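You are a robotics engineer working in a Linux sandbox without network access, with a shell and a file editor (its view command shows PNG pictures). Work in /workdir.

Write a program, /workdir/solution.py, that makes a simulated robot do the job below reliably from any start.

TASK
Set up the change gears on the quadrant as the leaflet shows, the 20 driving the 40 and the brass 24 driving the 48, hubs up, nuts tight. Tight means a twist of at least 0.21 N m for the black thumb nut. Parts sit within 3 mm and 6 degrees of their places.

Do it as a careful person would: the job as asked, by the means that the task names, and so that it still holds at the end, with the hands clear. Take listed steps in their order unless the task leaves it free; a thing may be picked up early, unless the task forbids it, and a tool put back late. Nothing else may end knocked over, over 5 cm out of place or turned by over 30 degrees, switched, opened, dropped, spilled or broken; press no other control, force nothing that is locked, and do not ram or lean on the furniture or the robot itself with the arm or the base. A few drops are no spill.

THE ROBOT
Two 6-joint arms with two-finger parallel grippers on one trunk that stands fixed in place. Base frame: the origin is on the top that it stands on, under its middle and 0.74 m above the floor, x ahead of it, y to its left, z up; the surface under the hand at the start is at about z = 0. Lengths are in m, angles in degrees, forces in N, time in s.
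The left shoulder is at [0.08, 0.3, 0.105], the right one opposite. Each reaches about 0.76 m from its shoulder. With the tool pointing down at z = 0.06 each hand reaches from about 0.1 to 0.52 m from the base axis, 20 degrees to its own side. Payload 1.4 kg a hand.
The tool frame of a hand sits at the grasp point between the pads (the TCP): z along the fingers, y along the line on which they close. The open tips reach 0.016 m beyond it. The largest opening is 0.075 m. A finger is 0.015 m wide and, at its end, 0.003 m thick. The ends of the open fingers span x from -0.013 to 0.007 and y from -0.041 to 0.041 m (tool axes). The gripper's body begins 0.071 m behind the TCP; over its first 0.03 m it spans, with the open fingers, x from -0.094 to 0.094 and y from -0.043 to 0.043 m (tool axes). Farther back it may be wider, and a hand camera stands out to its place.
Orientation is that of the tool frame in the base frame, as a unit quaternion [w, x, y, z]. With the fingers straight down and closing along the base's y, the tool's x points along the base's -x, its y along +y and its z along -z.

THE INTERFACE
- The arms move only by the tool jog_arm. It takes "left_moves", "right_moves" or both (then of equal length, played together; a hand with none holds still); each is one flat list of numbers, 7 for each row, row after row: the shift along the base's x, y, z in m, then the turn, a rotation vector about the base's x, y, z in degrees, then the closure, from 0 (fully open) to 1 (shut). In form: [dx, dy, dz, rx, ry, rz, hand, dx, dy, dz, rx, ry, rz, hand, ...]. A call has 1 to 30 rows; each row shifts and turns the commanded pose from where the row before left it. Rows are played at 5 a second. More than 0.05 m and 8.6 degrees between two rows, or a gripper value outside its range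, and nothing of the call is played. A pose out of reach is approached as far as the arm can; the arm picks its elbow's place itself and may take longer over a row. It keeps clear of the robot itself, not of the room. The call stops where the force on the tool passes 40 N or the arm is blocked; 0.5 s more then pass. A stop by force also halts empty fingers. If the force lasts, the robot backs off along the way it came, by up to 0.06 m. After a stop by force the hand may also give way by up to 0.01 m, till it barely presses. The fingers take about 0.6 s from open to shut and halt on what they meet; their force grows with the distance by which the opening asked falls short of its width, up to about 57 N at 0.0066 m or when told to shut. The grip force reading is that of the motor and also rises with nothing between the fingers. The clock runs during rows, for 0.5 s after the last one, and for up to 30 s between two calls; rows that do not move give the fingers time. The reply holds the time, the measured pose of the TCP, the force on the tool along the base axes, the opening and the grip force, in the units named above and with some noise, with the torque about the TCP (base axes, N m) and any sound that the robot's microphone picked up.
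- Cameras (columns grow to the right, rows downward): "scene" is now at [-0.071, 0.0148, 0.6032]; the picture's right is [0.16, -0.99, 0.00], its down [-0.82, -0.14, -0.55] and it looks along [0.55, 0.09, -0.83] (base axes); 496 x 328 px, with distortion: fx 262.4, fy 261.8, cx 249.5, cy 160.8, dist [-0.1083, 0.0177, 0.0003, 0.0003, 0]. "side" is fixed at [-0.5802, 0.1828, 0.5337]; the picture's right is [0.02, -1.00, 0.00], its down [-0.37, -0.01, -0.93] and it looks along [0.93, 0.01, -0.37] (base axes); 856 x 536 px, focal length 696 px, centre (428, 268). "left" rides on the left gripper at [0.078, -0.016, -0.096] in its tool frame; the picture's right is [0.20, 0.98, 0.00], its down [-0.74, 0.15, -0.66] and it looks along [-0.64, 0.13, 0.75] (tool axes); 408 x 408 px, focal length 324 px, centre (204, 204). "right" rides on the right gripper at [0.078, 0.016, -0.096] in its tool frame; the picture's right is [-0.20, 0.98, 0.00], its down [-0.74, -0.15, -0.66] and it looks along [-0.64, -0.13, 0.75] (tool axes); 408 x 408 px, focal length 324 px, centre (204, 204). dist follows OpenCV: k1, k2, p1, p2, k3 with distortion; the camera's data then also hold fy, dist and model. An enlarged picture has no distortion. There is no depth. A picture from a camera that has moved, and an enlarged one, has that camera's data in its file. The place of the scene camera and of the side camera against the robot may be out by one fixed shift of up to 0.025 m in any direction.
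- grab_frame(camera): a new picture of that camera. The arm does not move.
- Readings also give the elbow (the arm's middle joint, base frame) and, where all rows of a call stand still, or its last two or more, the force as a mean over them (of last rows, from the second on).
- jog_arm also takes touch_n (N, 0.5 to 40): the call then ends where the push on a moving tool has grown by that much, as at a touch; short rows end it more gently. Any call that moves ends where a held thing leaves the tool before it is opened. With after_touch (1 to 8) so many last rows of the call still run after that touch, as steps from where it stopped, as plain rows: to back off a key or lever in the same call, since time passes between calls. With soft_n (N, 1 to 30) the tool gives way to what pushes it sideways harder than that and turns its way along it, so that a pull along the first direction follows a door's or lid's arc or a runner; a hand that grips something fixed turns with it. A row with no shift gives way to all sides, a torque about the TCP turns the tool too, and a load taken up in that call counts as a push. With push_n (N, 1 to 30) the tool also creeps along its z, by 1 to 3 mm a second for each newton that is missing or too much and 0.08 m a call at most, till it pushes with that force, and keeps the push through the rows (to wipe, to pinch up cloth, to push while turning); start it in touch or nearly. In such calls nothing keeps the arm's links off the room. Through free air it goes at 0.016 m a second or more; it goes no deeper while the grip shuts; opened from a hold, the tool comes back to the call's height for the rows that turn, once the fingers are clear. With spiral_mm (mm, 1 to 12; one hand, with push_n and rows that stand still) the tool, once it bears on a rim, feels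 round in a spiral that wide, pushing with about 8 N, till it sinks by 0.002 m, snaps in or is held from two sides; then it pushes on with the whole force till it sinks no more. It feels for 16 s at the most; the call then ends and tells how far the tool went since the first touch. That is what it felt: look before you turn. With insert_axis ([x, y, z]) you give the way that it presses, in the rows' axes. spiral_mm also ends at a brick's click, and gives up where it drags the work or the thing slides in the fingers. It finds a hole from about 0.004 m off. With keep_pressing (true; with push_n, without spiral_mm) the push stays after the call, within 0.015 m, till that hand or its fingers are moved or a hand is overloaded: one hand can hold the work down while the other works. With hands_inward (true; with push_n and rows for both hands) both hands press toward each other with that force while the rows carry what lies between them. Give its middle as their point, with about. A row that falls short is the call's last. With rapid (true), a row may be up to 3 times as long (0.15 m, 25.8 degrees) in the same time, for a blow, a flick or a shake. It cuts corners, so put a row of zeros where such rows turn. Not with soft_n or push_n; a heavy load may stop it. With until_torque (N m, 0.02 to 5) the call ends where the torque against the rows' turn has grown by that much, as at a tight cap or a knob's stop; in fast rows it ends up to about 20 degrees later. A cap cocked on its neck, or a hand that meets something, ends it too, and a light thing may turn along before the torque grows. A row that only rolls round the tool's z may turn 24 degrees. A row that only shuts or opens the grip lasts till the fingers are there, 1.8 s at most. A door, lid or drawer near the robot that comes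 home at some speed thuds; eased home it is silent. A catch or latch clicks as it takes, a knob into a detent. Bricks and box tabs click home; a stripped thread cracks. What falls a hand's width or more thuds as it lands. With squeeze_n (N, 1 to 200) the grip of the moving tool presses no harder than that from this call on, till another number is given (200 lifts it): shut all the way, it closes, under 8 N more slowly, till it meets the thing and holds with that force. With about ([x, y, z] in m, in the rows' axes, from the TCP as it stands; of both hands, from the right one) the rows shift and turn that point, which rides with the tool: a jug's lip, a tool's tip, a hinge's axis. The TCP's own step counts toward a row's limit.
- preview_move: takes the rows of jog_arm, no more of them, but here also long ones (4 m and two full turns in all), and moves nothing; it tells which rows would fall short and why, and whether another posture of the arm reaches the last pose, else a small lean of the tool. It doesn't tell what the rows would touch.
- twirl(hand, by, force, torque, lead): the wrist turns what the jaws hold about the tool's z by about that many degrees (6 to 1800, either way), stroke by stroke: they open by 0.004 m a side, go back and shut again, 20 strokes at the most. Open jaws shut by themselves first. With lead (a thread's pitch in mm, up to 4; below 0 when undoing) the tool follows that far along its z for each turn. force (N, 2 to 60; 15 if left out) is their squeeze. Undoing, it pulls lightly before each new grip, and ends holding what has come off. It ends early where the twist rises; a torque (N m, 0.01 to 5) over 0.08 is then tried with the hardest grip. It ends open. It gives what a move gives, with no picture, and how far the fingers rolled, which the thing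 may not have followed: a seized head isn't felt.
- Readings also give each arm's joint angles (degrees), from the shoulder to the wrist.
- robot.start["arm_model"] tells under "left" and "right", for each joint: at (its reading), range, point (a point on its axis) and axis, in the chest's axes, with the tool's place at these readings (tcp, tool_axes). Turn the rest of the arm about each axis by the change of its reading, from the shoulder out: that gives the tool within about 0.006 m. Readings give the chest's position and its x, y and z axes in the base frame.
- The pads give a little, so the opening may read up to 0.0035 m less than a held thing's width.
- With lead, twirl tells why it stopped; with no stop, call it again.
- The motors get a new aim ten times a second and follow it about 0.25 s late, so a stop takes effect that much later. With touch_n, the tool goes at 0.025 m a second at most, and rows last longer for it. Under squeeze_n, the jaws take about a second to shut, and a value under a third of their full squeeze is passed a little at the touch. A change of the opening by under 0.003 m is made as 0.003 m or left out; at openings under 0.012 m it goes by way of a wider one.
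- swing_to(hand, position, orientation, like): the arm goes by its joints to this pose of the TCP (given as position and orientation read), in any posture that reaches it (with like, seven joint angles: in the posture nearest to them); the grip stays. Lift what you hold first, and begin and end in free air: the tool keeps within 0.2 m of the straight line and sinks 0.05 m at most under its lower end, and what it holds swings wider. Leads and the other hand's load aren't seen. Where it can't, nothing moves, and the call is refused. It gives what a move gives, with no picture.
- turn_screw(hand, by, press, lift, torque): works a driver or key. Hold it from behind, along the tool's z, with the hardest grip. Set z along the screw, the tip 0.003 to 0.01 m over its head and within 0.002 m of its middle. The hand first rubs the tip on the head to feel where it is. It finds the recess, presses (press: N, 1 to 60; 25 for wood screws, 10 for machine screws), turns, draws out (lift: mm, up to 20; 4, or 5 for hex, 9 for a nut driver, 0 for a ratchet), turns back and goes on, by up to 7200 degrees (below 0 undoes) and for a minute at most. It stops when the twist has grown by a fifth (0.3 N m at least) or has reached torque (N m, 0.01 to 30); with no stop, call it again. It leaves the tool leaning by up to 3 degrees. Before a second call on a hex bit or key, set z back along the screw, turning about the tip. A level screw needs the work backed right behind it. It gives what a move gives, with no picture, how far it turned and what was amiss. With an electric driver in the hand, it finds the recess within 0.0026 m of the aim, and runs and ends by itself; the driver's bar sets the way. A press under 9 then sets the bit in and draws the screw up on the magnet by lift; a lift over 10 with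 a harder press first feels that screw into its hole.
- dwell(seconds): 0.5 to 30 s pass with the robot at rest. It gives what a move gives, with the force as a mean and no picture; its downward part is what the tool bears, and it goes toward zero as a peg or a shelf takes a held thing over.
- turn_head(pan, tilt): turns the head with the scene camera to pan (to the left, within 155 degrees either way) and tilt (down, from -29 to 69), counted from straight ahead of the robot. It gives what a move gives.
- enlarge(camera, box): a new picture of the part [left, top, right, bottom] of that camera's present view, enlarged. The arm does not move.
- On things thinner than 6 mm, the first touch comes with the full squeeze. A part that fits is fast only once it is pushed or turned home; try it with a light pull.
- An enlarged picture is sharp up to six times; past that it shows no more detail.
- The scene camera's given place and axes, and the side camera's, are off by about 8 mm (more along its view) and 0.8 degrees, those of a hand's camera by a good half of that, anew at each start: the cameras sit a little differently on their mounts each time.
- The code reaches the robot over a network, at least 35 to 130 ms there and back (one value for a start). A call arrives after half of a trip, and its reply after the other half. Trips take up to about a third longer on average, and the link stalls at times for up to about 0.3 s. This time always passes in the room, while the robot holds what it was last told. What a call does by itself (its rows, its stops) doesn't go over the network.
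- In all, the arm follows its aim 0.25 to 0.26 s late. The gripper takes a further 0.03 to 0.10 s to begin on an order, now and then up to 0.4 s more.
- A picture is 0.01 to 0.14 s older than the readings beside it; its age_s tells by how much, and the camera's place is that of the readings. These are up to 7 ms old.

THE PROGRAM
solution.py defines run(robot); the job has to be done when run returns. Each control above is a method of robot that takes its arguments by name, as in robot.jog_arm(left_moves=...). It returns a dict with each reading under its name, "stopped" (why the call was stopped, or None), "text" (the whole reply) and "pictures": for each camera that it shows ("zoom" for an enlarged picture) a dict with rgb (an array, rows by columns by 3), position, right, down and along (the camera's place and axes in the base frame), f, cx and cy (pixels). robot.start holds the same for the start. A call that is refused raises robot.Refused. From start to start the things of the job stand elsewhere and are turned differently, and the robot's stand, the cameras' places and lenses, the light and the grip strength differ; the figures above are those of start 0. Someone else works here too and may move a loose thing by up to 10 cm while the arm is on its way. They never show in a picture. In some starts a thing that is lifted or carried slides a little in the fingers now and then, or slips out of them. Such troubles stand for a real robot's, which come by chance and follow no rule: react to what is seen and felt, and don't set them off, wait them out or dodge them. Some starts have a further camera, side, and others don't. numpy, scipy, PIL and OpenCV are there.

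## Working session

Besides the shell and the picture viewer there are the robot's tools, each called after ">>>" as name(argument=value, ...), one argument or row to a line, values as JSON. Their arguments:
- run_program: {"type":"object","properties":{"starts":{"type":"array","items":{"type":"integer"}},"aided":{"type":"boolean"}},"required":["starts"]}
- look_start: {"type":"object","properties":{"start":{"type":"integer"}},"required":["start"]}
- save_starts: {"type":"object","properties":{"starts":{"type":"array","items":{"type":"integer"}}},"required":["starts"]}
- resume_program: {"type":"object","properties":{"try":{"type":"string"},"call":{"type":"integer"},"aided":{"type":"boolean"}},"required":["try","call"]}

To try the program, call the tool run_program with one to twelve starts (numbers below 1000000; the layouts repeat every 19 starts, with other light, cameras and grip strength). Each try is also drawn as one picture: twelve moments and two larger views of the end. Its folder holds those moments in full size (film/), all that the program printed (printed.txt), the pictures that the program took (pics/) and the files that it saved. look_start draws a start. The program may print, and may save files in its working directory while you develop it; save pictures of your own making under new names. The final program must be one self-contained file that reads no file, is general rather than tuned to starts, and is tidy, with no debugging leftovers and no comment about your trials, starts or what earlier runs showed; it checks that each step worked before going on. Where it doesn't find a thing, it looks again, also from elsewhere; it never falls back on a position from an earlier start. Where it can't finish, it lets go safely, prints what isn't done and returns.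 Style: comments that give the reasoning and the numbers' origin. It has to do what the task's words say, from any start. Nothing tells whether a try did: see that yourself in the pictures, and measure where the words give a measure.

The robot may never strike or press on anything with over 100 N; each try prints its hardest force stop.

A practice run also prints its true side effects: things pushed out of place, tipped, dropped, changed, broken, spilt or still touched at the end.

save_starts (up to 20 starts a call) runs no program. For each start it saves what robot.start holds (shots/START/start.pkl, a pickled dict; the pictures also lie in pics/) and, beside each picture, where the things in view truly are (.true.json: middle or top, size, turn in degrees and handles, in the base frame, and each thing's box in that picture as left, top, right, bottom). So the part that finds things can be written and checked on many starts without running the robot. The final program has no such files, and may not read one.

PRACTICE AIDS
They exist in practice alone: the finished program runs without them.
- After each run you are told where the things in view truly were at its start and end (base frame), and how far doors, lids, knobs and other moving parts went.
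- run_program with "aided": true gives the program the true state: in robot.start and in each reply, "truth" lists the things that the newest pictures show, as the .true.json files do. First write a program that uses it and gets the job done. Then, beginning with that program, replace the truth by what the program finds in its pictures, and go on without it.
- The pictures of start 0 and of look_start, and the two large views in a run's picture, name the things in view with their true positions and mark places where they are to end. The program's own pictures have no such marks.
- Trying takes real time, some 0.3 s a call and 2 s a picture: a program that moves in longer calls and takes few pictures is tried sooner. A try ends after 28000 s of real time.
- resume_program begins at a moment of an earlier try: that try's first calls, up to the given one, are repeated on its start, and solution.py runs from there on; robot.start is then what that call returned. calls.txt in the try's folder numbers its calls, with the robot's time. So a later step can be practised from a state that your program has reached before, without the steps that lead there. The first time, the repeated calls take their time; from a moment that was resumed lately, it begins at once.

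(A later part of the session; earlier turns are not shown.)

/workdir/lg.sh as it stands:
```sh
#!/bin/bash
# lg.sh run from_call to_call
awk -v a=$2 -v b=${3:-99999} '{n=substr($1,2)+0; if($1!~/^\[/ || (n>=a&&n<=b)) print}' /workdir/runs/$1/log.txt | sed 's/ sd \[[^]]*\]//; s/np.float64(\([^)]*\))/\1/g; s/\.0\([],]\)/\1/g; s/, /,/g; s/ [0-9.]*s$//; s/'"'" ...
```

>>> run_program(
  starts=[152,153,154,156,158,162,165,166,167,168,169,170],
)

```text
start 152: the program ran to its end; ended at 2340 s after 1153 calls; force stops 0; side effects: none; picture: runs/022_start152/film.png
truly, at the start (base frame, m): keyed bush middle [0.324, 0.422, 0.022], turned -97.0 degrees; gear washer middle [0.242, -0.023, 0.023], turned -142.0 degrees; keyed bush middle [0.4, 0.309, 0.022], turned 38.0 degrees; gear washer middle [0.204, -0.053, 0.023], turned -142.0 degrees; keyed bush middle [0.333, 0.273, 0.022], turned 61.0 degrees; gear washer middle [0.167, -0.083, 0.023], turned -142.0 degrees; twenty tooth gear middle [0.574, 0.445, 0.01], turned 73.0 degrees; forty tooth gear middle [0.496, 0.365, 0.01], turned 119.0 degrees; twenty-four tooth gear middle [0.517, 0.132, 0.01], turned 42.0 degrees; forty-eight tooth gear middle [0.325, -0.085, 0.01], turned -126.0 degrees; red gear spacer middle [0.179, -0.182, 0.01], turned -141.0 degrees; red gear spacer middle [0.449, 0.045, 0.01], turned -76.0 degrees; black thumb nut middle [0.287, 0.034, 0.009], turned 21.0 degrees; black thumb nut middle [0.395, -0.002, 0.009], turned -144.0 degrees; black thumb nut middle [0.252, -0.162, 0.009], turned 41.0 degrees; peg strip middle [0.204, -0.053, 0.012], turned -142.0 degrees
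truly, at the end (base frame, m): keyed bush middle [0.329, 0.102, 0.056], turned 160.0 degrees; gear washer middle [0.42, 0.193, 0.081], turned -51.0 degrees; keyed bush middle [0.367, 0.163, 0.056], turned 140.0 degrees; gear washer middle [0.368, 0.163, 0.081], turned -127.0 degrees; keyed bush middle [0.42, 0.193, 0.056], turned 145.0 degrees; gear washer middle [0.329, 0.101, 0.081], turned -97.0 degrees; twenty tooth gear middle [0.42, 0.193, 0.048], turned 146.0 degrees; forty tooth gear middle [0.368, 0.163, 0.048], turned 138.0 degrees; twenty-four tooth gear middle [0.367, 0.163, 0.068], turned 142.0 degrees; forty-eight tooth gear middle [0.329, 0.102, 0.068], turned 161.0 degrees; red gear spacer middle [0.42, 0.193, 0.068], turned 145.0 degrees; red gear spacer middle [0.329, 0.102, 0.048], turned 156.0 degrees; black thumb nut middle [0.42, 0.193, 0.093], turned 112.0 degrees; black thumb nut middle [0.368, 0.163, 0.093], turned -53.0 degrees; black thumb nut middle [0.328, 0.102, 0.093], turned 94.0 degrees; peg strip middle [0.204, -0.053, 0.012], turned -142.0 degrees
The change gears are set up and the nuts are tight.

start 153: the program ran to its end; ended at 1636 s after 793 calls; force stops 0; side effects: none; picture: runs/022_start153/film.png
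truly, at the start (base frame, m): keyed bush middle [0.464, 0.361, 0.022], turned 36.0 degrees; gear washer middle [0.176, -0.021, 0.023], turned -155.0 degrees; keyed bush middle [0.592, 0.196, 0.022], turned -151.0 degrees; gear washer middle [0.132, -0.041, 0.023], turned -155.0 degrees; keyed bush middle [0.344, 0.297, 0.022], turned 163.0 degrees; gear washer middle [0.089, -0.062, 0.023], turned -155.0 degrees; twenty tooth gear middle [0.467, 0.547, 0.01], turned -133.0 degrees; forty tooth gear middle [0.497, 0.239, 0.01], turned -114.0 degrees; twenty-four tooth gear middle [0.432, 0.049, 0.01], turned 173.0 degrees; forty-eight tooth gear middle [0.281, -0.114, 0.01], turned -136.0 degrees; red gear spacer middle [0.365, -0.012, 0.01], turned 121.0 degrees; red gear spacer middle [0.074, 0.07, 0.01], turned -148.0 degrees; black thumb nut middle [0.021, -0.146, 0.009], turned 103.0 degrees; black thumb nut middle [0.16, -0.223, 0.009], turned -152.0 degrees; black thumb nut middle [0.417, 0.18, 0.009], turned -168.0 degrees; thirty-two tooth gear middle [0.651, 0.24, 0.01], turned -132.0 degrees
truly, at the end (base frame, m): keyed bush middle [0.332, 0.127, 0.056], turned 135.0 degrees; gear washer middle [0.176, -0.021, 0.023], turned -155.0 degrees; keyed bush middle [0.293, 0.067, 0.056], turned 150.0 degrees; gear washer middle [0.132, -0.041, 0.023], turned -155.0 degrees; keyed bush middle [0.385, 0.157, 0.056], turned 154.0 degrees; gear washer middle [0.089, -0.062, 0.023], turned -155.0 degrees; twenty tooth gear middle [0.385, 0.157, 0.048], turned 154.0 degrees; forty tooth gear middle [0.497, 0.239, 0.01], turned -114.0 degrees; twenty-four tooth gear middle [0.432, 0.049, 0.01], turned 173.0 degrees; forty-eight tooth gear middle [0.281, -0.114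, 0.01], turned -136.0 degrees; red gear spacer middle [0.293, 0.067, 0.048], turned 151.0 degrees; red gear spacer middle [0.074, 0.07, 0.01], turned -148.0 degrees; black thumb nut middle [0.021, -0.146, 0.009], turned 103.0 degrees; black thumb nut middle [0.16, -0.223, 0.009], turned -152.0 degrees; black thumb nut middle [0.417, 0.18, 0.009], turned -168.0 degrees; gear leaflet middle [0.541, -0.097, 0.133], turned -133.0 degrees
Trouble: the nut is not where it was
Trouble: the nut is not where it was
Trouble: the nut is not where it was
Trouble: the nut is not where it was
Trouble: the nut is not where it was
Trouble: the nut is not where it was
Trouble: the nut is not where it was
Stopped: 7 attempts at one step failed
Not done: 40-tooth gear on stud B, spacer on stud A, 24-tooth gear on stud B, 48-tooth gear on stud C, washer on stud A, washer on stud B, washer on stud C, nut on stud A, nut on stud B, nut on stud C

start 154: the program ran to its end; ended at 2809 s after 1294 calls; force stops 0; side effects: none; picture: runs/022_start154/film.png
truly, at the start (base frame, m): keyed bush middle [0.518, 0.07, 0.022], turned 59.0 degrees; gear washer middle [0.226, 0.031, 0.023], turned -146.0 degrees; keyed bush middle [0.279, 0.346, 0.022], turned -106.0 degrees; gear washer middle [0.186, 0.004, 0.023], turned -146.0 degrees; keyed bush middle [0.638, 0.286, 0.022], turned 131.0 degrees; gear washer middle [0.147, -0.023, 0.023], turned -146.0 degrees; twenty tooth gear middle [0.423, 0.552, 0.01], turned -47.0 degrees; forty tooth gear middle [0.722, 0.495, 0.01], turned 146.0 degrees; twenty-four tooth gear middle [0.545, 0.218, 0.01], turned -79.0 degrees; forty-eight tooth gear middle [0.359, -0.038, 0.01], turned -126.0 degrees; red gear spacer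 middle [0.317, -0.278, 0.01], turned -42.0 degrees; red gear spacer middle [0.127, -0.123, 0.01], turned 39.0 degrees; black thumb nut middle [0.302, 0.234, 0.009], turned 106.0 degrees; black thumb nut middle [0.222, 0.203, 0.009], turned -29.0 degrees; black thumb nut middle [0.221, -0.109, 0.009], turned -59.0 degrees; thirty-two tooth gear middle [0.721, 0.311, 0.01], turned -132.0 degrees
truly, at the end (base frame, m): keyed bush middle [0.455, 0.228, 0.056], turned 168.0 degrees; keyed bush middle [0.403, 0.198, 0.056], turned 164.0 degrees; gear washer middle [0.403, 0.198, 0.081], turned -11.0 degrees; keyed bush middle [0.364, 0.137, 0.056], turned 150.0 degrees; gear washer middle [0.364, 0.138, 0.081], turned 153.0 degrees; twenty tooth gear middle [0.455, 0.228, 0.048], turned 167.0 degrees; forty tooth gear middle [0.403, 0.199, 0.048], turned 163.0 degrees; twenty-four tooth gear middle [0.403, 0.198, 0.068], turned 164.0 degrees; forty-eight tooth gear middle [0.363, 0.138, 0.068], turned 150.0 degrees; red gear spacer middle [0.455, 0.228, 0.068], turned 169.0 degrees; red gear spacer middle [0.364, 0.138, 0.048], turned 151.0 degrees; black thumb nut middle [0.455, 0.228, 0.093], turned 131.0 degrees; black thumb nut middle [0.403, 0.198, 0.093], turned 47.0 degrees; black thumb nut middle [0.364, 0.137, 0.093], turned 54.0 degrees; peg strip middle [0.187, 0.008, 0.012], turned -147.0 degrees
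Trouble: the bush is not seen in the hand
Trouble: the left arm stopped in row 9 (left hand): the held thing left the tool; the commanded pose is now the measured one
Trouble: the left arm stopped in row 26 (left hand): the arm was blocked (hand on something outside); the commanded pose is now the measured one
Trouble: the 40-tooth gear is not where it was
Trouble: the 40-tooth gear is not seen in the hand
Trouble: the right hand's camera did not find the quadrant
Trouble: the left arm stopped in row 15 (left hand): the held thing left the tool; the commanded pose is now the measured one
The change gears are set up and the nuts are tight.

start 156: the program ran to its end; ended at 2265 s after 1117 calls; force stops 0; side effects: none; picture: runs/022_start156/film.png
truly, at the start (base frame, m): keyed bush middle [0.468, 0.292, 0.022], turned -71.0 degrees; gear washer middle [0.19, 0.038, 0.023], turned -146.0 degrees; keyed bush middle [0.577, 0.525, 0.022], turned -73.0 degrees; gear washer middle [0.151, 0.011, 0.023], turned -146.0 degrees; keyed bush middle [0.444, 0.513, 0.022], turned -32.0 degrees; gear washer middle [0.111, -0.016, 0.023], turned -146.0 degrees; twenty tooth gear middle [0.519, 0.335, 0.01], turned -23.0 degrees; forty tooth gear middle [0.692, 0.46, 0.01], turned -30.0 degrees; twenty-four tooth gear middle [0.58, 0.41, 0.01], turned -153.0 degrees; forty-eight tooth gear middle [0.319, -0.069, 0.01], turned 130.0 degrees; red gear spacer middle [0.242, 0.12, 0.01], turned -105.0 degrees; red gear spacer middle [0.316, -0.27, 0.01], turned -8.0 degrees; black thumb nut middle [0.258, 0.192, 0.009], turned -83.0 degrees; black thumb nut middle [0.5, 0.092, 0.009], turned -110.0 degrees; black thumb nut middle [0.236, -0.12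, 0.009], turned -90.0 degrees; peg strip middle [0.151, 0.011, 0.012], turned -146.0 degrees
truly, at the end (base frame, m): keyed bush middle [0.456, 0.228, 0.056], turned -179.0 degrees; gear washer middle [0.455, 0.228, 0.081], turned -56.0 degrees; keyed bush middle [0.363, 0.137, 0.056], turned 145.0 degrees; gear washer middle [0.403, 0.198, 0.081], turned -12.0 degrees; keyed bush middle [0.403, 0.198, 0.056], turned 174.0 degrees; gear washer middle [0.363, 0.138, 0.081], turned -101.0 degrees; twenty tooth gear middle [0.456, 0.228, 0.048], turned -179.0 degrees; forty tooth gear middle [0.403, 0.198, 0.048], turned 175.0 degrees; twenty-four tooth gear middle [0.403, 0.198, 0.068], turned 173.0 degrees; forty-eight tooth gear middle [0.363, 0.138, 0.068], turned 145.0 degrees; red gear spacer middle [0.364, 0.137, 0.048], turned 144.0 degrees; red gear spacer middle [0.455, 0.228, 0.068], turned -179.0 degrees; black thumb nut middle [0.455, 0.228, 0.093], turned -60.0 degrees; black thumb nut middle [0.403, 0.198, 0.093], turned -63.0 degrees; black thumb nut middle [0.364, 0.137, 0.093], turned -22.0 degrees; peg strip middle [0.151, 0.011, 0.012], turned -146.0 degrees
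Trouble: the 40-tooth gear is not seen in the hand
The change gears are set up and the nuts are tight.

start 158: the program ran to its end; ended at 2509 s after 1236 calls; force stops 0; side effects: none; picture: runs/022_start158/film.png
truly, at the start (base frame, m): keyed bush middle [0.33, 0.271, 0.022], turned -42.0 degrees; gear washer middle [0.25, 0.004, 0.023], turned -132.0 degrees; keyed bush middle [0.511, 0.29, 0.022], turned 158.0 degrees; gear washer middle [0.218, -0.031, 0.023], turned -132.0 degrees; keyed bush middle [0.607, 0.235, 0.022], turned 24.0 degrees; gear washer middle [0.186, -0.067, 0.023], turned -132.0 degrees; twenty tooth gear middle [0.441, 0.599, 0.01], turned -154.0 degrees; forty tooth gear middle [0.234, 0.246, 0.01], turned -65.0 degrees; twenty-four tooth gear middle [0.526, 0.094, 0.01], turned -32.0 degrees; forty-eight tooth gear middle [0.379, -0.019, 0.01], turned 115.0 degrees; red gear spacer middle [0.343, -0.199, 0.01], turned -23.0 degrees; red gear spacer middle [0.257, -0.097, 0.01], turned 84.0 degrees; black thumb nut middle [0.16, 0.029, 0.009], turned -13.0 degrees; black thumb nut middle [0.195, 0.111, 0.009], turned -5.0 degrees; black thumb nut middle [0.289, 0.159, 0.009], turned -113.0 degrees; peg strip middle [0.218, -0.031, 0.012], turned -132.0 degrees
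truly, at the end (base frame, m): keyed bush middle [0.455, 0.228, 0.056], turned -175.0 degrees; gear washer middle [0.456, 0.229, 0.081], turned -58.0 degrees; keyed bush middle [0.364, 0.137, 0.056], turned 151.0 degrees; gear washer middle [0.403, 0.199, 0.081], turned -11.0 degrees; keyed bush middle [0.403, 0.198, 0.056], turned 147.0 degrees; gear washer middle [0.364, 0.138, 0.081], turned -87.0 degrees; twenty tooth gear middle [0.456, 0.229, 0.048], turned -176.0 degrees; forty tooth gear middle [0.403, 0.198, 0.048], turned 146.0 degrees; twenty-four tooth gear middle [0.403, 0.199, 0.068], turned 148.0 degrees; forty-eight tooth gear middle [0.364, 0.138, 0.068], turned 150.0 degrees; red gear spacer middle [0.456, 0.228, 0.068], turned -175.0 degrees; red gear spacer middle [0.364, 0.137, 0.048], turned 151.0 degrees; black thumb nut middle [0.364, 0.137, 0.093], turned 97.0 degrees; black thumb nut middle [0.403, 0.198, 0.093], turned 102.0 degrees; black thumb nut middle [0.455, 0.228, 0.093], turned -48.0 degrees; peg strip middle [0.218, -0.031, 0.012], turned -132.0 degrees
Trouble: the bush is not where it was
Trouble: the bush is not seen in the hand
Trouble: something is in the way on the table
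Trouble: the left arm stopped in row 8 (left hand): the held thing left the tool; the commanded pose is now the measured one
The change gears are set up and the nuts are tight.

start 162: the program ran to its end; ended at 1474 s after 786 calls; force stops 0; side effects: none; picture: runs/022_start162/film.png
truly, at the start (base frame, m): keyed bush middle [0.54, 0.357, 0.022], turned -145.0 degrees; gear washer middle [0.289, -0.026, 0.023], turned -148.0 degrees; keyed bush middle [0.333, 0.297, 0.022], turned -54.0 degrees; gear washer middle [0.248, -0.051, 0.023], turned -148.0 degrees; keyed bush middle [0.626, 0.245, 0.022], turned 66.0 degrees; gear washer middle [0.208, -0.077, 0.023], turned -148.0 degrees; twenty tooth gear middle [0.275, 0.396, 0.01], turned -99.0 degrees; forty tooth gear middle [0.697, 0.443, 0.01], turned 5.0 degrees; twenty-four tooth gear middle [0.411, 0.437, 0.01], turned -133.0 degrees; forty-eight tooth gear middle [0.456, 0.055, 0.01], turned -56.0 degrees; red gear spacer middle [0.289, -0.216, 0.01], turned -13.0 degrees; red gear spacer middle [0.376, -0.086, 0.01], turned -40.0 degrees; black thumb nut middle [0.228, 0.044, 0.009], turned 96.0 degrees; black thumb nut middle [0.104, -0.152, 0.009], turned 165.0 degrees; black thumb nut middle [0.136, -0.056, 0.009], turned 140.0 degrees; peg strip middle [0.248, -0.051, 0.012], turned -148.0 degrees
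truly, at the end (base frame, m): keyed bush middle [0.403, 0.198, 0.056], turned 164.0 degrees; gear washer middle [0.289, -0.026, 0.023], turned -148.0 degrees; keyed bush middle [0.456, 0.228, 0.056], turned -174.0 degrees; gear washer middle [0.248, -0.051, 0.023], turned -148.0 degrees; keyed bush middle [0.364, 0.137, 0.056], turned 137.0 degrees; gear washer middle [0.208, -0.077, 0.023], turned -148.0 degrees; twenty tooth gear middle [0.456, 0.228, 0.048], turned -175.0 degrees; forty tooth gear middle [0.403, 0.199, 0.048], turned 163.0 degrees; twenty-four tooth gear middle [0.403, 0.198, 0.068], turned 165.0 degrees; forty-eight tooth gear middle [0.447, 0.089, 0.017], turned -85.0 degrees; red gear spacer middle [0.455, 0.228, 0.068], turned -175.0 degrees; red gear spacer middle [0.364, 0.138, 0.048], turned 138.0 degrees; black thumb nut middle [0.228, 0.044, 0.009], turned 96.0 degrees; black thumb nut middle [0.104, -0.152, 0.009], turned 165.0 degrees; black thumb nut middle [0.136, -0.056, 0.009], turned 140.0 degrees; peg strip middle [0.248, -0.051, 0.012], turned -148.0 degrees
Trouble: the left arm stopped in row 13 (left hand): the held thing left the tool; the commanded pose is now the measured one
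Trouble: the left arm stopped in row 20 (left hand): the held thing left the tool; the commanded pose is now the measured one
Trouble: the 48-tooth gear is not where it was
Trouble: the 48-tooth gear is not where it was
Trouble: the 48-tooth gear is not where it was
Trouble: the 48-tooth gear is not where it was
Trouble: the 48-tooth gear is not where it was
Trouble: the 48-tooth gear is not where it was
Stopped: 7 attempts at one step failed
Not done: 48-tooth gear on stud C, washer on stud A, washer on stud B, washer on stud C, nut on stud A, nut on stud B, nut on stud C

start 165: the program ran to its end; ended at 2281 s after 1112 calls; force stops 0; side effects: none; picture: runs/022_start165/film.png
truly, at the start (base frame, m): keyed bush middle [0.54, 0.21, 0.022], turned 60.0 degrees; gear washer middle [0.205, 0.097, 0.023], turned -131.0 degrees; keyed bush middle [0.281, 0.418, 0.022], turned 167.0 degrees; gear washer middle [0.173, 0.061, 0.023], turned -131.0 degrees; keyed bush middle [0.474, 0.471, 0.022], turned 90.0 degrees; gear washer middle [0.141, 0.025, 0.023], turned -131.0 degrees; twenty tooth gear middle [0.525, 0.118, 0.01], turned 162.0 degrees; forty tooth gear middle [0.692, 0.437, 0.01], turned 107.0 degrees; twenty-four tooth gear middle [0.486, 0.325, 0.01], turned -173.0 degrees; forty-eight tooth gear middle [0.414, 0.027, 0.01], turned -170.0 degrees; red gear spacer middle [0.185, -0.042, 0.01], turned -151.0 degrees; red gear spacer middle [0.273, -0.131, 0.01], turned 104.0 degrees; black thumb nut middle [0.375, -0.172, 0.009], turned -141.0 degrees; black thumb nut middle [0.332, -0.056, 0.009], turned 108.0 degrees; black thumb nut middle [0.243, 0.274, 0.009], turned -100.0 degrees; gear leaflet middle [0.642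, -0.004, 0.133], turned -135.0 degrees
truly, at the end (base frame, m): keyed bush middle [0.456, 0.229, 0.056], turned 151.0 degrees; gear washer middle [0.456, 0.229, 0.081], turned -56.0 degrees; keyed bush middle [0.403, 0.198, 0.056], turned 145.0 degrees; gear washer middle [0.403, 0.198, 0.081], turned -27.0 degrees; keyed bush middle [0.364, 0.137, 0.056], turned 150.0 degrees; gear washer middle [0.364, 0.137, 0.081], turned -86.0 degrees; twenty tooth gear middle [0.456, 0.229, 0.048], turned 151.0 degrees; forty tooth gear middle [0.403, 0.199, 0.048], turned 145.0 degrees; twenty-four tooth gear middle [0.403, 0.198, 0.068], turned 145.0 degrees; forty-eight tooth gear middle [0.363, 0.138, 0.068], turned 152.0 degrees; red gear spacer middle [0.364, 0.137, 0.048], turned 148.0 degrees; red gear spacer middle [0.456, 0.229, 0.068], turned 151.0 degrees; black thumb nut middle [0.364, 0.137, 0.093], turned -5.0 degrees; black thumb nut middle [0.403, 0.198, 0.093], turned -147.0 degrees; black thumb nut middle [0.455, 0.228, 0.093], turned -51.0 degrees; peg strip middle [0.173, 0.061, 0.012], turned -131.0 degrees
The change gears are set up and the nuts are tight.

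start 166: the program ran to its end; ended at 2090 s after 1014 calls; force stops 0; side effects: none; picture: runs/022_start166/film.png
truly, at the start (base frame, m): keyed bush middle [0.619, 0.342, 0.022], turned -138.0 degrees; gear washer middle [0.252, 0.009, 0.023], turned -138.0 degrees; keyed bush middle [0.349, 0.519, 0.022], turned 77.0 degrees; gear washer middle [0.217, -0.023, 0.023], turned -138.0 degrees; keyed bush middle [0.553, 0.353, 0.022], turned -142.0 degrees; gear washer middle [0.181, -0.055, 0.023], turned -138.0 degrees; twenty tooth gear middle [0.716, 0.473, 0.01], turned -163.0 degrees; forty tooth gear middle [0.575, 0.466, 0.01], turned 168.0 degrees; twenty-four tooth gear middle [0.56, 0.178, 0.01], turned 156.0 degrees; forty-eight tooth gear middle [0.258, 0.251, 0.01], turned 31.0 degrees; red gear spacer middle [0.34, 0.083, 0.01], turned -24.0 degrees; red gear spacer middle [0.418, -0.029, 0.01], turned 28.0 degrees; black thumb nut middle [0.493, 0.056, 0.009], turned 58.0 degrees; black thumb nut middle [0.346, 0.368, 0.009], turned -152.0 degrees; black thumb nut middle [0.203, 0.169, 0.009], turned -156.0 degrees; peg strip middle [0.217, -0.023, 0.012], turned -138.0 degrees
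truly, at the end (base frame, m): keyed bush middle [0.403, 0.198, 0.056], turned 161.0 degrees; gear washer middle [0.455, 0.229, 0.081], turned -48.0 degrees; keyed bush middle [0.364, 0.137, 0.056], turned 134.0 degrees; gear washer middle [0.403, 0.198, 0.081], turned -3.0 degrees; keyed bush middle [0.456, 0.228, 0.056], turned -175.0 degrees; gear washer middle [0.363, 0.138, 0.081], turned -93.0 degrees; twenty tooth gear middle [0.456, 0.228, 0.048], turned -175.0 degrees; forty tooth gear middle [0.403, 0.199, 0.048], turned 164.0 degrees; twenty-four tooth gear middle [0.403, 0.199, 0.068], turned 162.0 degrees; forty-eight tooth gear middle [0.364, 0.138, 0.068], turned 136.0 degrees; red gear spacer middle [0.364, 0.137, 0.048], turned 134.0 degrees; red gear spacer middle [0.456, 0.228, 0.068], turned -175.0 degrees; black thumb nut middle [0.455, 0.228, 0.093], turned 130.0 degrees; black thumb nut middle [0.403, 0.198, 0.093], turned -121.0 degrees; black thumb nut middle [0.364, 0.137, 0.093], turned -73.0 degrees; peg strip middle [0.217, -0.023, 0.012], turned -138.0 degrees
Trouble: the left arm stopped in row 1 (left hand): the held thing left the tool; the commanded pose is now the measured one
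The change gears are set up and the nuts are tight.

start 167: the program ran to its end; ended at 2436 s after 1189 calls; force stops 0; side effects: none; picture: runs/022_start167/film.png
truly, at the start (base frame, m): keyed bush middle [0.477, 0.47, 0.022], turned 77.0 degrees; gear washer middle [0.164, 0.105, 0.023], turned -121.0 degrees; keyed bush middle [0.441, 0.304, 0.022], turned 108.0 degrees; gear washer middle [0.139, 0.064, 0.023], turned -121.0 degrees; keyed bush middle [0.326, 0.547, 0.022], turned 141.0 degrees; gear washer middle [0.114, 0.023, 0.023], turned -121.0 degrees; twenty tooth gear middle [0.663, 0.497, 0.01], turned 36.0 degrees; forty tooth gear middle [0.539, 0.61, 0.01], turned 156.0 degrees; twenty-four tooth gear middle [0.321, 0.381, 0.01], turned -61.0 degrees; forty-eight tooth gear middle [0.296, -0.025, 0.01], turned -43.0 degrees; red gear spacer middle [0.227, -0.138, 0.01], turned 162.0 degrees; red gear spacer middle [0.144, -0.116, 0.01], turned -75.0 degrees; black thumb nut middle [0.44, 0.112, 0.009], turned 131.0 degrees; black thumb nut middle [0.289, 0.125, 0.009], turned -120.0 degrees; black thumb nut middle [0.282, 0.303, 0.009], turned 168.0 degrees; thirty-two tooth gear middle [0.686, 0.346, 0.01], turned -132.0 degrees
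truly, at the end (base frame, m): keyed bush middle [0.368, 0.233, 0.056], turned 89.0 degrees; gear washer middle [0.421, 0.264, 0.081], turned -47.0 degrees; keyed bush middle [0.42, 0.263, 0.056], turned -81.0 degrees; gear washer middle [0.368, 0.233, 0.081], turned -2.0 degrees; keyed bush middle [0.328, 0.172, 0.056], turned 156.0 degrees; gear washer middle [0.328, 0.172, 0.081], turned -61.0 degrees; twenty tooth gear middle [0.42, 0.263, 0.048], turned -83.0 degrees; forty tooth gear middle [0.368, 0.233, 0.048], turned 90.0 degrees; twenty-four tooth gear middle [0.368, 0.233, 0.068], turned 91.0 degrees; forty-eight tooth gear middle [0.328, 0.172, 0.068], turned 156.0 degrees; red gear spacer middle [0.329, 0.172, 0.048], turned 153.0 degrees; red gear spacer middle [0.42, 0.263, 0.068], turned -84.0 degrees; black thumb nut middle [0.328, 0.173, 0.093], turned -156.0 degrees; black thumb nut middle [0.42, 0.264, 0.093], turned 55.0 degrees; black thumb nut middle [0.368, 0.233, 0.093], turned -136.0 degrees; gear leaflet middle [0.575, -0.009, 0.133], turned -134.0 degrees
Trouble: the bush did not sit right on stud A
The change gears are set up and the nuts are tight.

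start 168: the program ran to its end; ended at 2452 s after 1183 calls; force stops 0; side effects: none; picture: runs/022_start168/film.png
truly, at the start (base frame, m): keyed bush middle [0.629, 0.195, 0.022], turned -61.0 degrees; gear washer middle [0.234, 0.05, 0.023], turned -137.0 degrees; keyed bush middle [0.366, 0.489, 0.022], turned -18.0 degrees; gear washer middle [0.199, 0.017, 0.023], turned -137.0 degrees; keyed bush middle [0.308, 0.242, 0.022], turned 162.0 degrees; gear washer middle [0.164, -0.015, 0.023], turned -137.0 degrees; twenty tooth gear middle [0.435, 0.338, 0.01], turned 10.0 degrees; forty tooth gear middle [0.636, 0.459, 0.01], turned -169.0 degrees; twenty-four tooth gear middle [0.525, 0.234, 0.01], turned 64.0 degrees; forty-eight tooth gear middle [0.482, 0.099, 0.01], turned 99.0 degrees; red gear spacer middle [0.217, -0.166, 0.01], turned 91.0 degrees; red gear spacer middle [0.275, 0.129, 0.01], turned -49.0 degrees; black thumb nut middle [0.346, 0.018, 0.009], turned -10.0 degrees; black thumb nut middle [0.304, 0.085, 0.009], turned 127.0 degrees; black thumb nut middle [0.336, -0.221, 0.009], turned -21.0 degrees; thirty-two tooth gear middle [0.721, 0.311, 0.01], turned -132.0 degrees
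truly, at the end (base frame, m): keyed bush middle [0.403, 0.198, 0.056], turned -92.0 degrees; gear washer middle [0.456, 0.228, 0.081], turned -62.0 degrees; keyed bush middle [0.364, 0.137, 0.056], turned 171.0 degrees; gear washer middle [0.403, 0.198, 0.081], turned -2.0 degrees; keyed bush middle [0.456, 0.228, 0.056], turned 172.0 degrees; gear washer middle [0.364, 0.137, 0.081], turned -92.0 degrees; twenty tooth gear middle [0.456, 0.228, 0.048], turned 172.0 degrees; forty tooth gear middle [0.403, 0.197, 0.048], turned -91.0 degrees; twenty-four tooth gear middle [0.403, 0.197, 0.068], turned -95.0 degrees; forty-eight tooth gear middle [0.364, 0.137, 0.068], turned 174.0 degrees; red gear spacer middle [0.456, 0.228, 0.068], turned 173.0 degrees; red gear spacer middle [0.364, 0.137, 0.048], turned 170.0 degrees; black thumb nut middle [0.403, 0.198, 0.093], turned 90.0 degrees; black thumb nut middle [0.455, 0.228, 0.093], turned 139.0 degrees; black thumb nut middle [0.364, 0.137, 0.093], turned 111.0 degrees; peg strip middle [0.199, 0.018, 0.012], turned -138.0 degrees
Trouble: the 48-tooth gear is not where it was
The change gears are set up and the nuts are tight.

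start 169: the program ran to its end; ended at 2445 s after 1216 calls; force stops 0; side effects: none; picture: runs/022_start169/film.png
truly, at the start (base frame, m): keyed bush middle [0.569, 0.409, 0.022], turned -164.0 degrees; gear washer middle [0.252, -0.007, 0.023], turned -142.0 degrees; keyed bush middle [0.617, 0.369, 0.022], turned -144.0 degrees; gear washer middle [0.214, -0.037, 0.023], turned -142.0 degrees; gear washer middle [0.177, -0.067, 0.023], turned -142.0 degrees; twenty tooth gear middle [0.439, 0.365, 0.01], turned 168.0 degrees; forty tooth gear middle [0.638, 0.243, 0.01], turned -36.0 degrees; twenty-four tooth gear middle [0.532, 0.278, 0.01], turned 81.0 degrees; forty-eight tooth gear middle [0.263, -0.154, 0.01], turned -161.0 degrees; red gear spacer middle [0.392, 0.023, 0.01], turned -168.0 degrees; red gear spacer middle [0.087, -0.126, 0.01], turned 57.0 degrees; black thumb nut middle [0.339, 0.106, 0.009], turned -41.0 degrees; black thumb nut middle [0.149, 0.055, 0.009], turned -10.0 degrees; black thumb nut middle [0.54, 0.138, 0.009], turned 167.0 degrees; peg strip middle [0.214, -0.037, 0.012], turned -142.0 degrees; thirty-two tooth gear middle [0.721, 0.311, 0.01], turned -132.0 degrees
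truly, at the end (base frame, m): keyed bush middle [0.456, 0.228, 0.056], turned 173.0 degrees; gear washer middle [0.456, 0.228, 0.081], turned -67.0 degrees; gear washer middle [0.403, 0.197, 0.081], turned -6.0 degrees; keyed bush middle [0.363, 0.137, 0.056], turned 139.0 degrees; gear washer middle [0.364, 0.137, 0.081], turned -96.0 degrees; twenty tooth gear middle [0.456, 0.228, 0.048], turned 172.0 degrees; forty tooth gear middle [0.403, 0.198, 0.048], turned 170.0 degrees; twenty-four tooth gear middle [0.403, 0.198, 0.068], turned 167.0 degrees; forty-eight tooth gear middle [0.363, 0.137, 0.068], turned 140.0 degrees; red gear spacer middle [0.363, 0.137, 0.048], turned 139.0 degrees; red gear spacer middle [0.456, 0.229, 0.068], turned 174.0 degrees; black thumb nut middle [0.455, 0.228, 0.093], turned -68.0 degrees; black thumb nut middle [0.364, 0.137, 0.093], turned 88.0 degrees; black thumb nut middle [0.403, 0.198, 0.093], turned 170.0 degrees; peg strip middle [0.214, -0.036, 0.012], turned -141.0 degrees
The change gears are set up and the nuts are tight.

start 170: the program ran to its end; ended at 1568 s after 799 calls; force stops 0; side effects: none; picture: runs/022_start170/film.png
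truly, at the start (base frame, m): keyed bush middle [0.407, 0.308, 0.022], turned -105.0 degrees; gear washer middle [0.183, 0.078, 0.023], turned -126.0 degrees; keyed bush middle [0.454, 0.256, 0.022], turned -64.0 degrees; gear washer middle [0.155, 0.039, 0.023], turned -126.0 degrees; keyed bush middle [0.485, 0.601, 0.022], turned -48.0 degrees; gear washer middle [0.127, 0.0, 0.023], turned -126.0 degrees; twenty tooth gear middle [0.422, 0.498, 0.01], turned -44.0 degrees; forty tooth gear middle [0.534, 0.42, 0.01], turned 66.0 degrees; twenty-four tooth gear middle [0.27, 0.345, 0.01], turned 144.0 degrees; forty-eight tooth gear middle [0.339, 0.019, 0.01], turned 52.0 degrees; red gear spacer middle [0.134, 0.141, 0.01], turned -37.0 degrees; red gear spacer middle [0.25, -0.077, 0.01], turned -24.0 degrees; black thumb nut middle [0.467, 0.199, 0.009], turned -30.0 degrees; black thumb nut middle [0.118, 0.225, 0.009], turned 167.0 degrees; black thumb nut middle [0.253, -0.291, 0.009], turned -174.0 degrees; thirty-two tooth gear middle [0.651, 0.311, 0.01], turned -132.0 degrees
truly, at the end (base frame, m): keyed bush middle [0.385, 0.228, 0.056], turned -177.0 degrees; gear washer middle [0.385, 0.229, 0.081], turned -50.0 degrees; keyed bush middle [0.332, 0.198, 0.056], turned 164.0 degrees; gear washer middle [0.333, 0.198, 0.081], turned -21.0 degrees; keyed bush middle [0.293, 0.137, 0.056], turned 146.0 degrees; gear washer middle [0.293, 0.138, 0.081], turned -82.0 degrees; twenty tooth gear middle [0.385, 0.228, 0.048], turned -177.0 degrees; forty tooth gear middle [0.332, 0.199, 0.048], turned 165.0 degrees; twenty-four tooth gear middle [0.332, 0.199, 0.068], turned 163.0 degrees; forty-eight tooth gear middle [0.292, 0.138, 0.068], turned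 150.0 degrees; red gear spacer middle [0.292, 0.137, 0.048], turned 146.0 degrees; red gear spacer middle [0.385, 0.228, 0.068], turned -178.0 degrees; black thumb nut middle [0.385, 0.228, 0.093], turned 32.0 degrees; black thumb nut middle [0.118, 0.225, 0.009], turned 167.0 degrees; black thumb nut middle [0.253, -0.291, 0.009], turned -174.0 degrees; gear leaflet middle [0.515, -0.062, 0.133], turned -137.0 degrees
Trouble: the bush is not where it was
Trouble: the nut needs the other hand
Trouble: neither hand can get at the nut
Trouble: neither hand can get at the nut
Trouble: neither hand can get at the nut
Trouble: neither hand can get at the nut
Trouble: neither hand can get at the nut
Trouble: neither hand can get at the nut
Stopped: 7 attempts at one step failed
Not done: nut on stud B, nut on stud C
```

```bash
cd /workdir
n=$(grep -n "PRINT" runs/022_start153/log.txt | head -1 | cut -d: -f1); sed -n "$((n-8)),$((n+12))p" runs/022_start153/log.txt | sed 's/ sd \[[^]]*\]//; s/\.0\([],]\)/\1/g; s/, /,/g' | cut -c1-150; echo; W=150 ./lg.sh 022_start170 730 800 | grep -A30 "===== nut B" | head -32
```

```text
[281]   v54 spacer share 0.58 [0.3,0.3,0.1,0.2,0.4,0] rng -0.2 0.2s
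[281]   v55 bush share 0.62 [0.1,0,0,-0,0.2,0] rng 0.4 0.1s
[281]   key 149.6 best 150 0.52 rival 0.25 az 12
[281] inspect -> ('C',0.1,[np.float64(149.6),np.float64(149.7)])
[281] ===== 40-tooth gear B t 531.7
[281] plan -> ('nut',[411.5,169.6,0],0,False,'left','direct',False,'q',[-16,26,95,53,-6,-57],'pitch',8)
[285] take_stock -> [('was',81,-69.0),('was',125,-49.0),('was',169,-29.0),('48-',275,-124.0),('nut',12,-154.0),('nut',152,-233.0),('40-',497,230.0),('
[285] examine TROUBLE the nut is not where it was
[285] PRINT Trouble: the nut is not where it was
[285] free_hand ('left',[404.9,164,83.1],None,42.9)
[286] free_hand -> left
[307] take_stock -> [('was',81,-69.0),('was',125,-49.0),('was',169,-29.0),('48-',275,-124.0),('nut',150,-232.0),('40-',499,231.0),('32-',650,229.0),('
[311] take_stock -> [('was',81,-69.0),('was',125,-49.0),('was',169,-29.0),('48-',275,-124.0),('nut',150,-232.0),('40-',499,231.0),('32-',650,229.0),('
[313] take_stock -> [('was',81,-69.0),('was',125,-49.0),('was',169,-29.0),('48-',275,-124.0),('nut',150,-232.0),('40-',499,231.0),('32-',650,229.0),('
[316] take_stock -> [('was',81,-69.0),('was',125,-49.0),('was',169,-29.0),('48-',275,-124.0),('nut',150,-232.0),('40-',499,231.0),('32-',650,229.0),('
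[318] take_stock -> [('was',81,-69.0),('was',125,-49.0),('was',169,-29.0),('48-',275,-124.0),('nut',150,-232.0),('40-',499,231.0),('32-',650,229.0),('
[320] take_stock -> [('was',81,-69.0),('was',125,-49.0),('was',169,-29.0),('48-',275,-124.0),('nut',150,-232.0),('40-',499,231.0),('32-',650,229.0),('
[323] take_stock -> [('was',81,-69.0),('was',125,-49.0),('was',169,-29.0),('48-',275,-124.0),('nut',150,-232.0),('40-',499,231.0),('32-',650,229.0),('
[325] take_stock -> [('was',81,-69.0),('was',125,-49.0),('was',169,-29.0),('48-',275,-124.0),('nut',150,-232.0),('40-',499,231.0),('32-',650,229.0),('
[327] take_stock -> [('was',81,-69.0),('was',125,-49.0),('was',169,-29.0),('48-',275,-124.0),('nut',150,-232.0),('40-',499,231.0),('32-',650,229.0),('
[330] take_stock -> [('was',81,-69.0),('was',125,-49.0),('was',169,-29.0),('48-',275,-124.0),('nut',150,-232.0),('40-',499,231.0),('32-',650,229.0),('

[742] ===== nut B t 1441.9
[742] plan -> (nut,[116.8,233.7,0],0,False,right,direct,False,q,[79,44,70,40,-24,-39],pitch,35)
[750]   v0 fingers share 0.75 [-2.2,-0.2,5.1,0.2,0,-0.2] rng 0.0
[751]   v139 plate share 0.43 [1.1,-3.4,4.1,1.2,2.3,-0.2] rng -0.0
[753]   v0 fingers share 0.74 [0,-0,0,0.1,0,-0.1] rng 0.0
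[754]   v140 plate share 0.39 [-1.5,1.2,1.8,0.1,-0.1,0.1] rng -0.0
[756]   v0 fingers share 0.71 [-0.1,-0.1,-0.3,0.2,-0,-0.2] rng -0.0
[757]   v141 plate share 0.37 [-1.6,2.5,3,-0.3,-0.5,-0.3] rng -0.0
[760]   v0 fingers share 0.68 [-0.1,-0,0.2,0.1,0,-0] rng 0.0
[761]   v142 plate share 0.35 [2.4,-2.6,-2.6,0.4,-0.3,-0.8] rng -0.0
[764]   v0 fingers share 0.67 [-0.2,0,0.3,-0,-0,0] rng 0.0
[765]   v143 plate share 0.41 [1.6,-1.4,-4.4,0.5,-0.2,-0.3] rng -0.0
[767]   v0 fingers share 0.71 [-0.1,-0,0.3,0,-0.1,0] rng 0.0
[768]   v144 plate share 0.41 [-1.6,0.9,-2.8,0.4,0.1,0.1] rng 0.0
[768] calibrate -> (right,[0.1,0.3,-0.1,-0.1,2,-1.3],[-8.7,11.5,-3.9,2.3,0.5,-4.9],[-0.14,-0.11,0.32],resid,[[0.2,-0.3,1.1,-0.2,-0.2,-0.2],[-0.4,-1.1,
[772]   v145 nut share 0.66 [1.6,-3.9,1.3,0.8,0.3,0] rng -1.8
[772] examine -> (trim,[0.7,0.2,-6.8])
[772] plan -> (nut,[116.8,233.7,0],0,False,right,direct,False,q,[78,42,71,41,-26,-39],pitch,35)
[773] guarded -> True
[773] plan -> (nut,[116.8,233.7,0],0,False,right,direct,False,q,[79,32,93,14,-19,-17],pitch,44)
[774] guarded -> True
[774] plan -> (nut,[116.8,233.7,0],0,False,right,direct,False,q,[83,28,105,-2,-3,1],pitch,50)
[775] guarded -> True
[775] plan -> None
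[775] PRINT Trouble: the nut needs the other hand
[775] free_hand (left,[78.3,587.4,219.3],None,74.7)
[776] free_hand -> left
[776] free_hand (right,[134.2,208,80.8],None,42.2)
[777] free_hand -> right
[780] ===== nut B t 1529.2
[780] plan -> None
[780] drag TROUBLE neither hand can get at the nut
```

```bash
cd /workdir; cat > ctx.sh <<'E'
#!/bin/bash
# ctx.sh run pattern before after [max]
W=${W:-150} ./lg.sh $1 0 | grep -v "TROUBLE\|fingers share" | grep -m${5:-1} -B$3 -A$4 "$2"
E
chmod +x ctx.sh; ./ctx.sh 022_start154 "PRINT.*bush is not seen" 8 6; echo; ./ctx.sh 022_start154 "PRINT.*left the tool" 5 32
```

```text
[49] examine -> (trim,[-3.2,-0.9,-6.1])
[49] plan -> (bush,[490.9,75.1,0],61,True,left,direct,True,q,[-24,49,55,60,19,51],pitch,25)
[50] guarded -> False
[61]   v12 bush share 0.43 [0.2,0.2,-0.1,0.1,-0.8,-0.1] rng -0.0
[61] take -> (opening,17.2,held,[10.3,0.2,32.9],tilt,24.0)
[61] mount (bush,A)
[64]   v13 bush share 0.28 [-0.1,-0.1,0.2,0.1,1,-0.2] rng 0.1
[64]   v14 bush share 0.24 [-0,-0.1,0.1,-0.1,0.8,0.2] rng -0.0
[64] PRINT Trouble: the bush is not seen in the hand
[64] free_hand (left,[407.6,145,141.8],bush,17.2)
[68]   v15 bush share 0.43 [0.1,-0,0,-0,0.1,0] rng -0.0
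[82] press_down -> (depth 57.0 left 12.2,[368.2,354,1.1],[-1.5,-0.6,0.2])
[84] put_down -> ([368.2,354,0],140)
[84] free_hand -> left
[84] ===== bush A t 174.9

[175]   key 132.0 best 132 0.58 rival 0.36 az -34
[175] examine -> (trim,[1,-3.9,-3.5])
[175] plan -> (bush,[613.6,290.1,0],132,True,left,direct,False,q,[1,51,57,39,11,18],pitch,35)
[176] guarded -> False
[185] STOPPED jog_arm stopped in row 9 (left hand): the held thing left the tool; the commanded pose is now the measured one
[185] PRINT Trouble: the left arm stopped in row 9 (left hand): the held thing left the tool; the commanded pose is now the measured one
[185] free_hand (left,[612,289.9,78.7],bush,0.0)
[186] NOGRIP bush 0.0 at [612,290.1,78.4]
[187] free_hand -> left
[208] take_stock -> [(was,118,-15.0),(was,159,11.0),(was,198,38.0),(nut,192,-103.0),(spa,288,-274.0),(nut,197,211.0),(48-,333,-32.0),(nut,277,242.0),(
[208] ===== bush C t 381.1
[208] plan -> (bush,[613.6,290.1,0],0,False,left,direct,False,q,[-2,49,60,35,-2,-1],pitch,35)
[214]   v34 bush share 0.46 [-3,-0,1.2,0.5,-0.2,0] rng -0.3
[214]   key 139.5 best 140 0.63 rival 0.48 az -48
[214] examine -> (trim,[1.3,-2.4,-3.6])
[214] plan -> (bush,[613.6,290.1,0],140,True,left,direct,False,q,[5,49,63,34,29,36],pitch,44)
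[215] guarded -> False
[218]   v35 bush share 0.62 [0,-0.2,-0.5,0.4,-0.4,0] rng 0.0
[218]   key 138.0 best 138 0.69 rival 0.34 az -10
[218] examine -> (trim,[0.3,-4,-2.8])
[218] plan -> (bush,[613.6,290.1,0],138,True,left,direct,False,q,[5,49,62,34,29,36],pitch,44)
[219] guarded -> False
[227]   v36 bush share 0.43 [-1.5,0.2,-0.8,-0.1,-0.9,0.4] rng 0.2
[227] take -> (opening,17.2,held,[16,0.2,24],tilt,42.9)
[227] relay (left,bush)
[230]   v37 bush share 0.41 [-0.1,0.1,0,-0.1,-0.2,0.2] rng 0.1
[246] press_down -> (depth 57.0 left 12.4,[413.7,364.1,1.1],[-0.3,-0.1,0.3])
[248] put_down -> ([413.7,364.1,0],160)
[248] plan -> (bush,[413.7,364.1,0],160,True,left,direct,True,q,[8,28,90,53,1,17],pitch,8)
[252]   v38 bush share 0.66 [-2,0.1,2.6,0.5,-0.1,0] rng -0.4
[252]   key 160.2 best 160 0.70 rival 0.33 az -21
[252] examine -> (trim,[0,0,-2.7])
[252] plan -> (bush,[411.9,363,0],160,True,left,direct,True,q,[7,27,90,54,1,17],pitch,8)
[253] guarded -> False
[264]   v39 bush share 0.50 [-0.6,0.3,-0.8,-0.3,0.3,0.1] rng -0.0
[264] take -> (opening,17.4,held,[1,0.3,33],tilt,8.1)
[264] mount (bush,C)
[267]   v40 bush share 0.52 [0.1,-0,-0.1,-0,-0,0] rng -0.1
```

```bash
cd /workdir; ls; wc -l src/*.py; ls runs | tail -30
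```

```text
__pycache__
ba.py
ctx.sh
dbg.py
ed.py
exp1.py
exp2.py
exp3.py
exp4.py
exp5.py
exp6.py
exp7.py
exp8.py
exp_base.py
f1.py
fake.py
fit0.py
k1.py
k2.py
kin0.py
lay.py
lg.sh
lib.py
mk.sh
mont.py
my
p1.py
p2.py
pics
q1.py
q2.py
rs.sh
runs
shots
solution.py
src
st.py
start0
t1.py
t10.py
t11.py
t12.py
t13.py
t14.py
t15.py
t16.py
t17.py
t18.py
t2.py
t3.py
t4.py
t5.py
t6.py
t7.py
t8.py
t9.py
  120 src/a_geom.py
  191 src/b_shapes.py
  263 src/c_vision.py
  137 src/d_survey.py
  233 src/e_arm.py
  199 src/f_bench.py
  269 src/g_hands.py
  501 src/h_job.py
 1913 total
019_start123
019_start124
019_start125
019_start126
019_start132
020_start134
020_start136
020_start137
020_start138
020_start139
020_start140
020_start141
020_start142
020_start143
020_start144
020_start145
020_start151
021_start143
022_start152
022_start153
022_start154
022_start156
022_start158
022_start162
022_start165
022_start166
022_start167
022_start168
022_start169
022_start170
```

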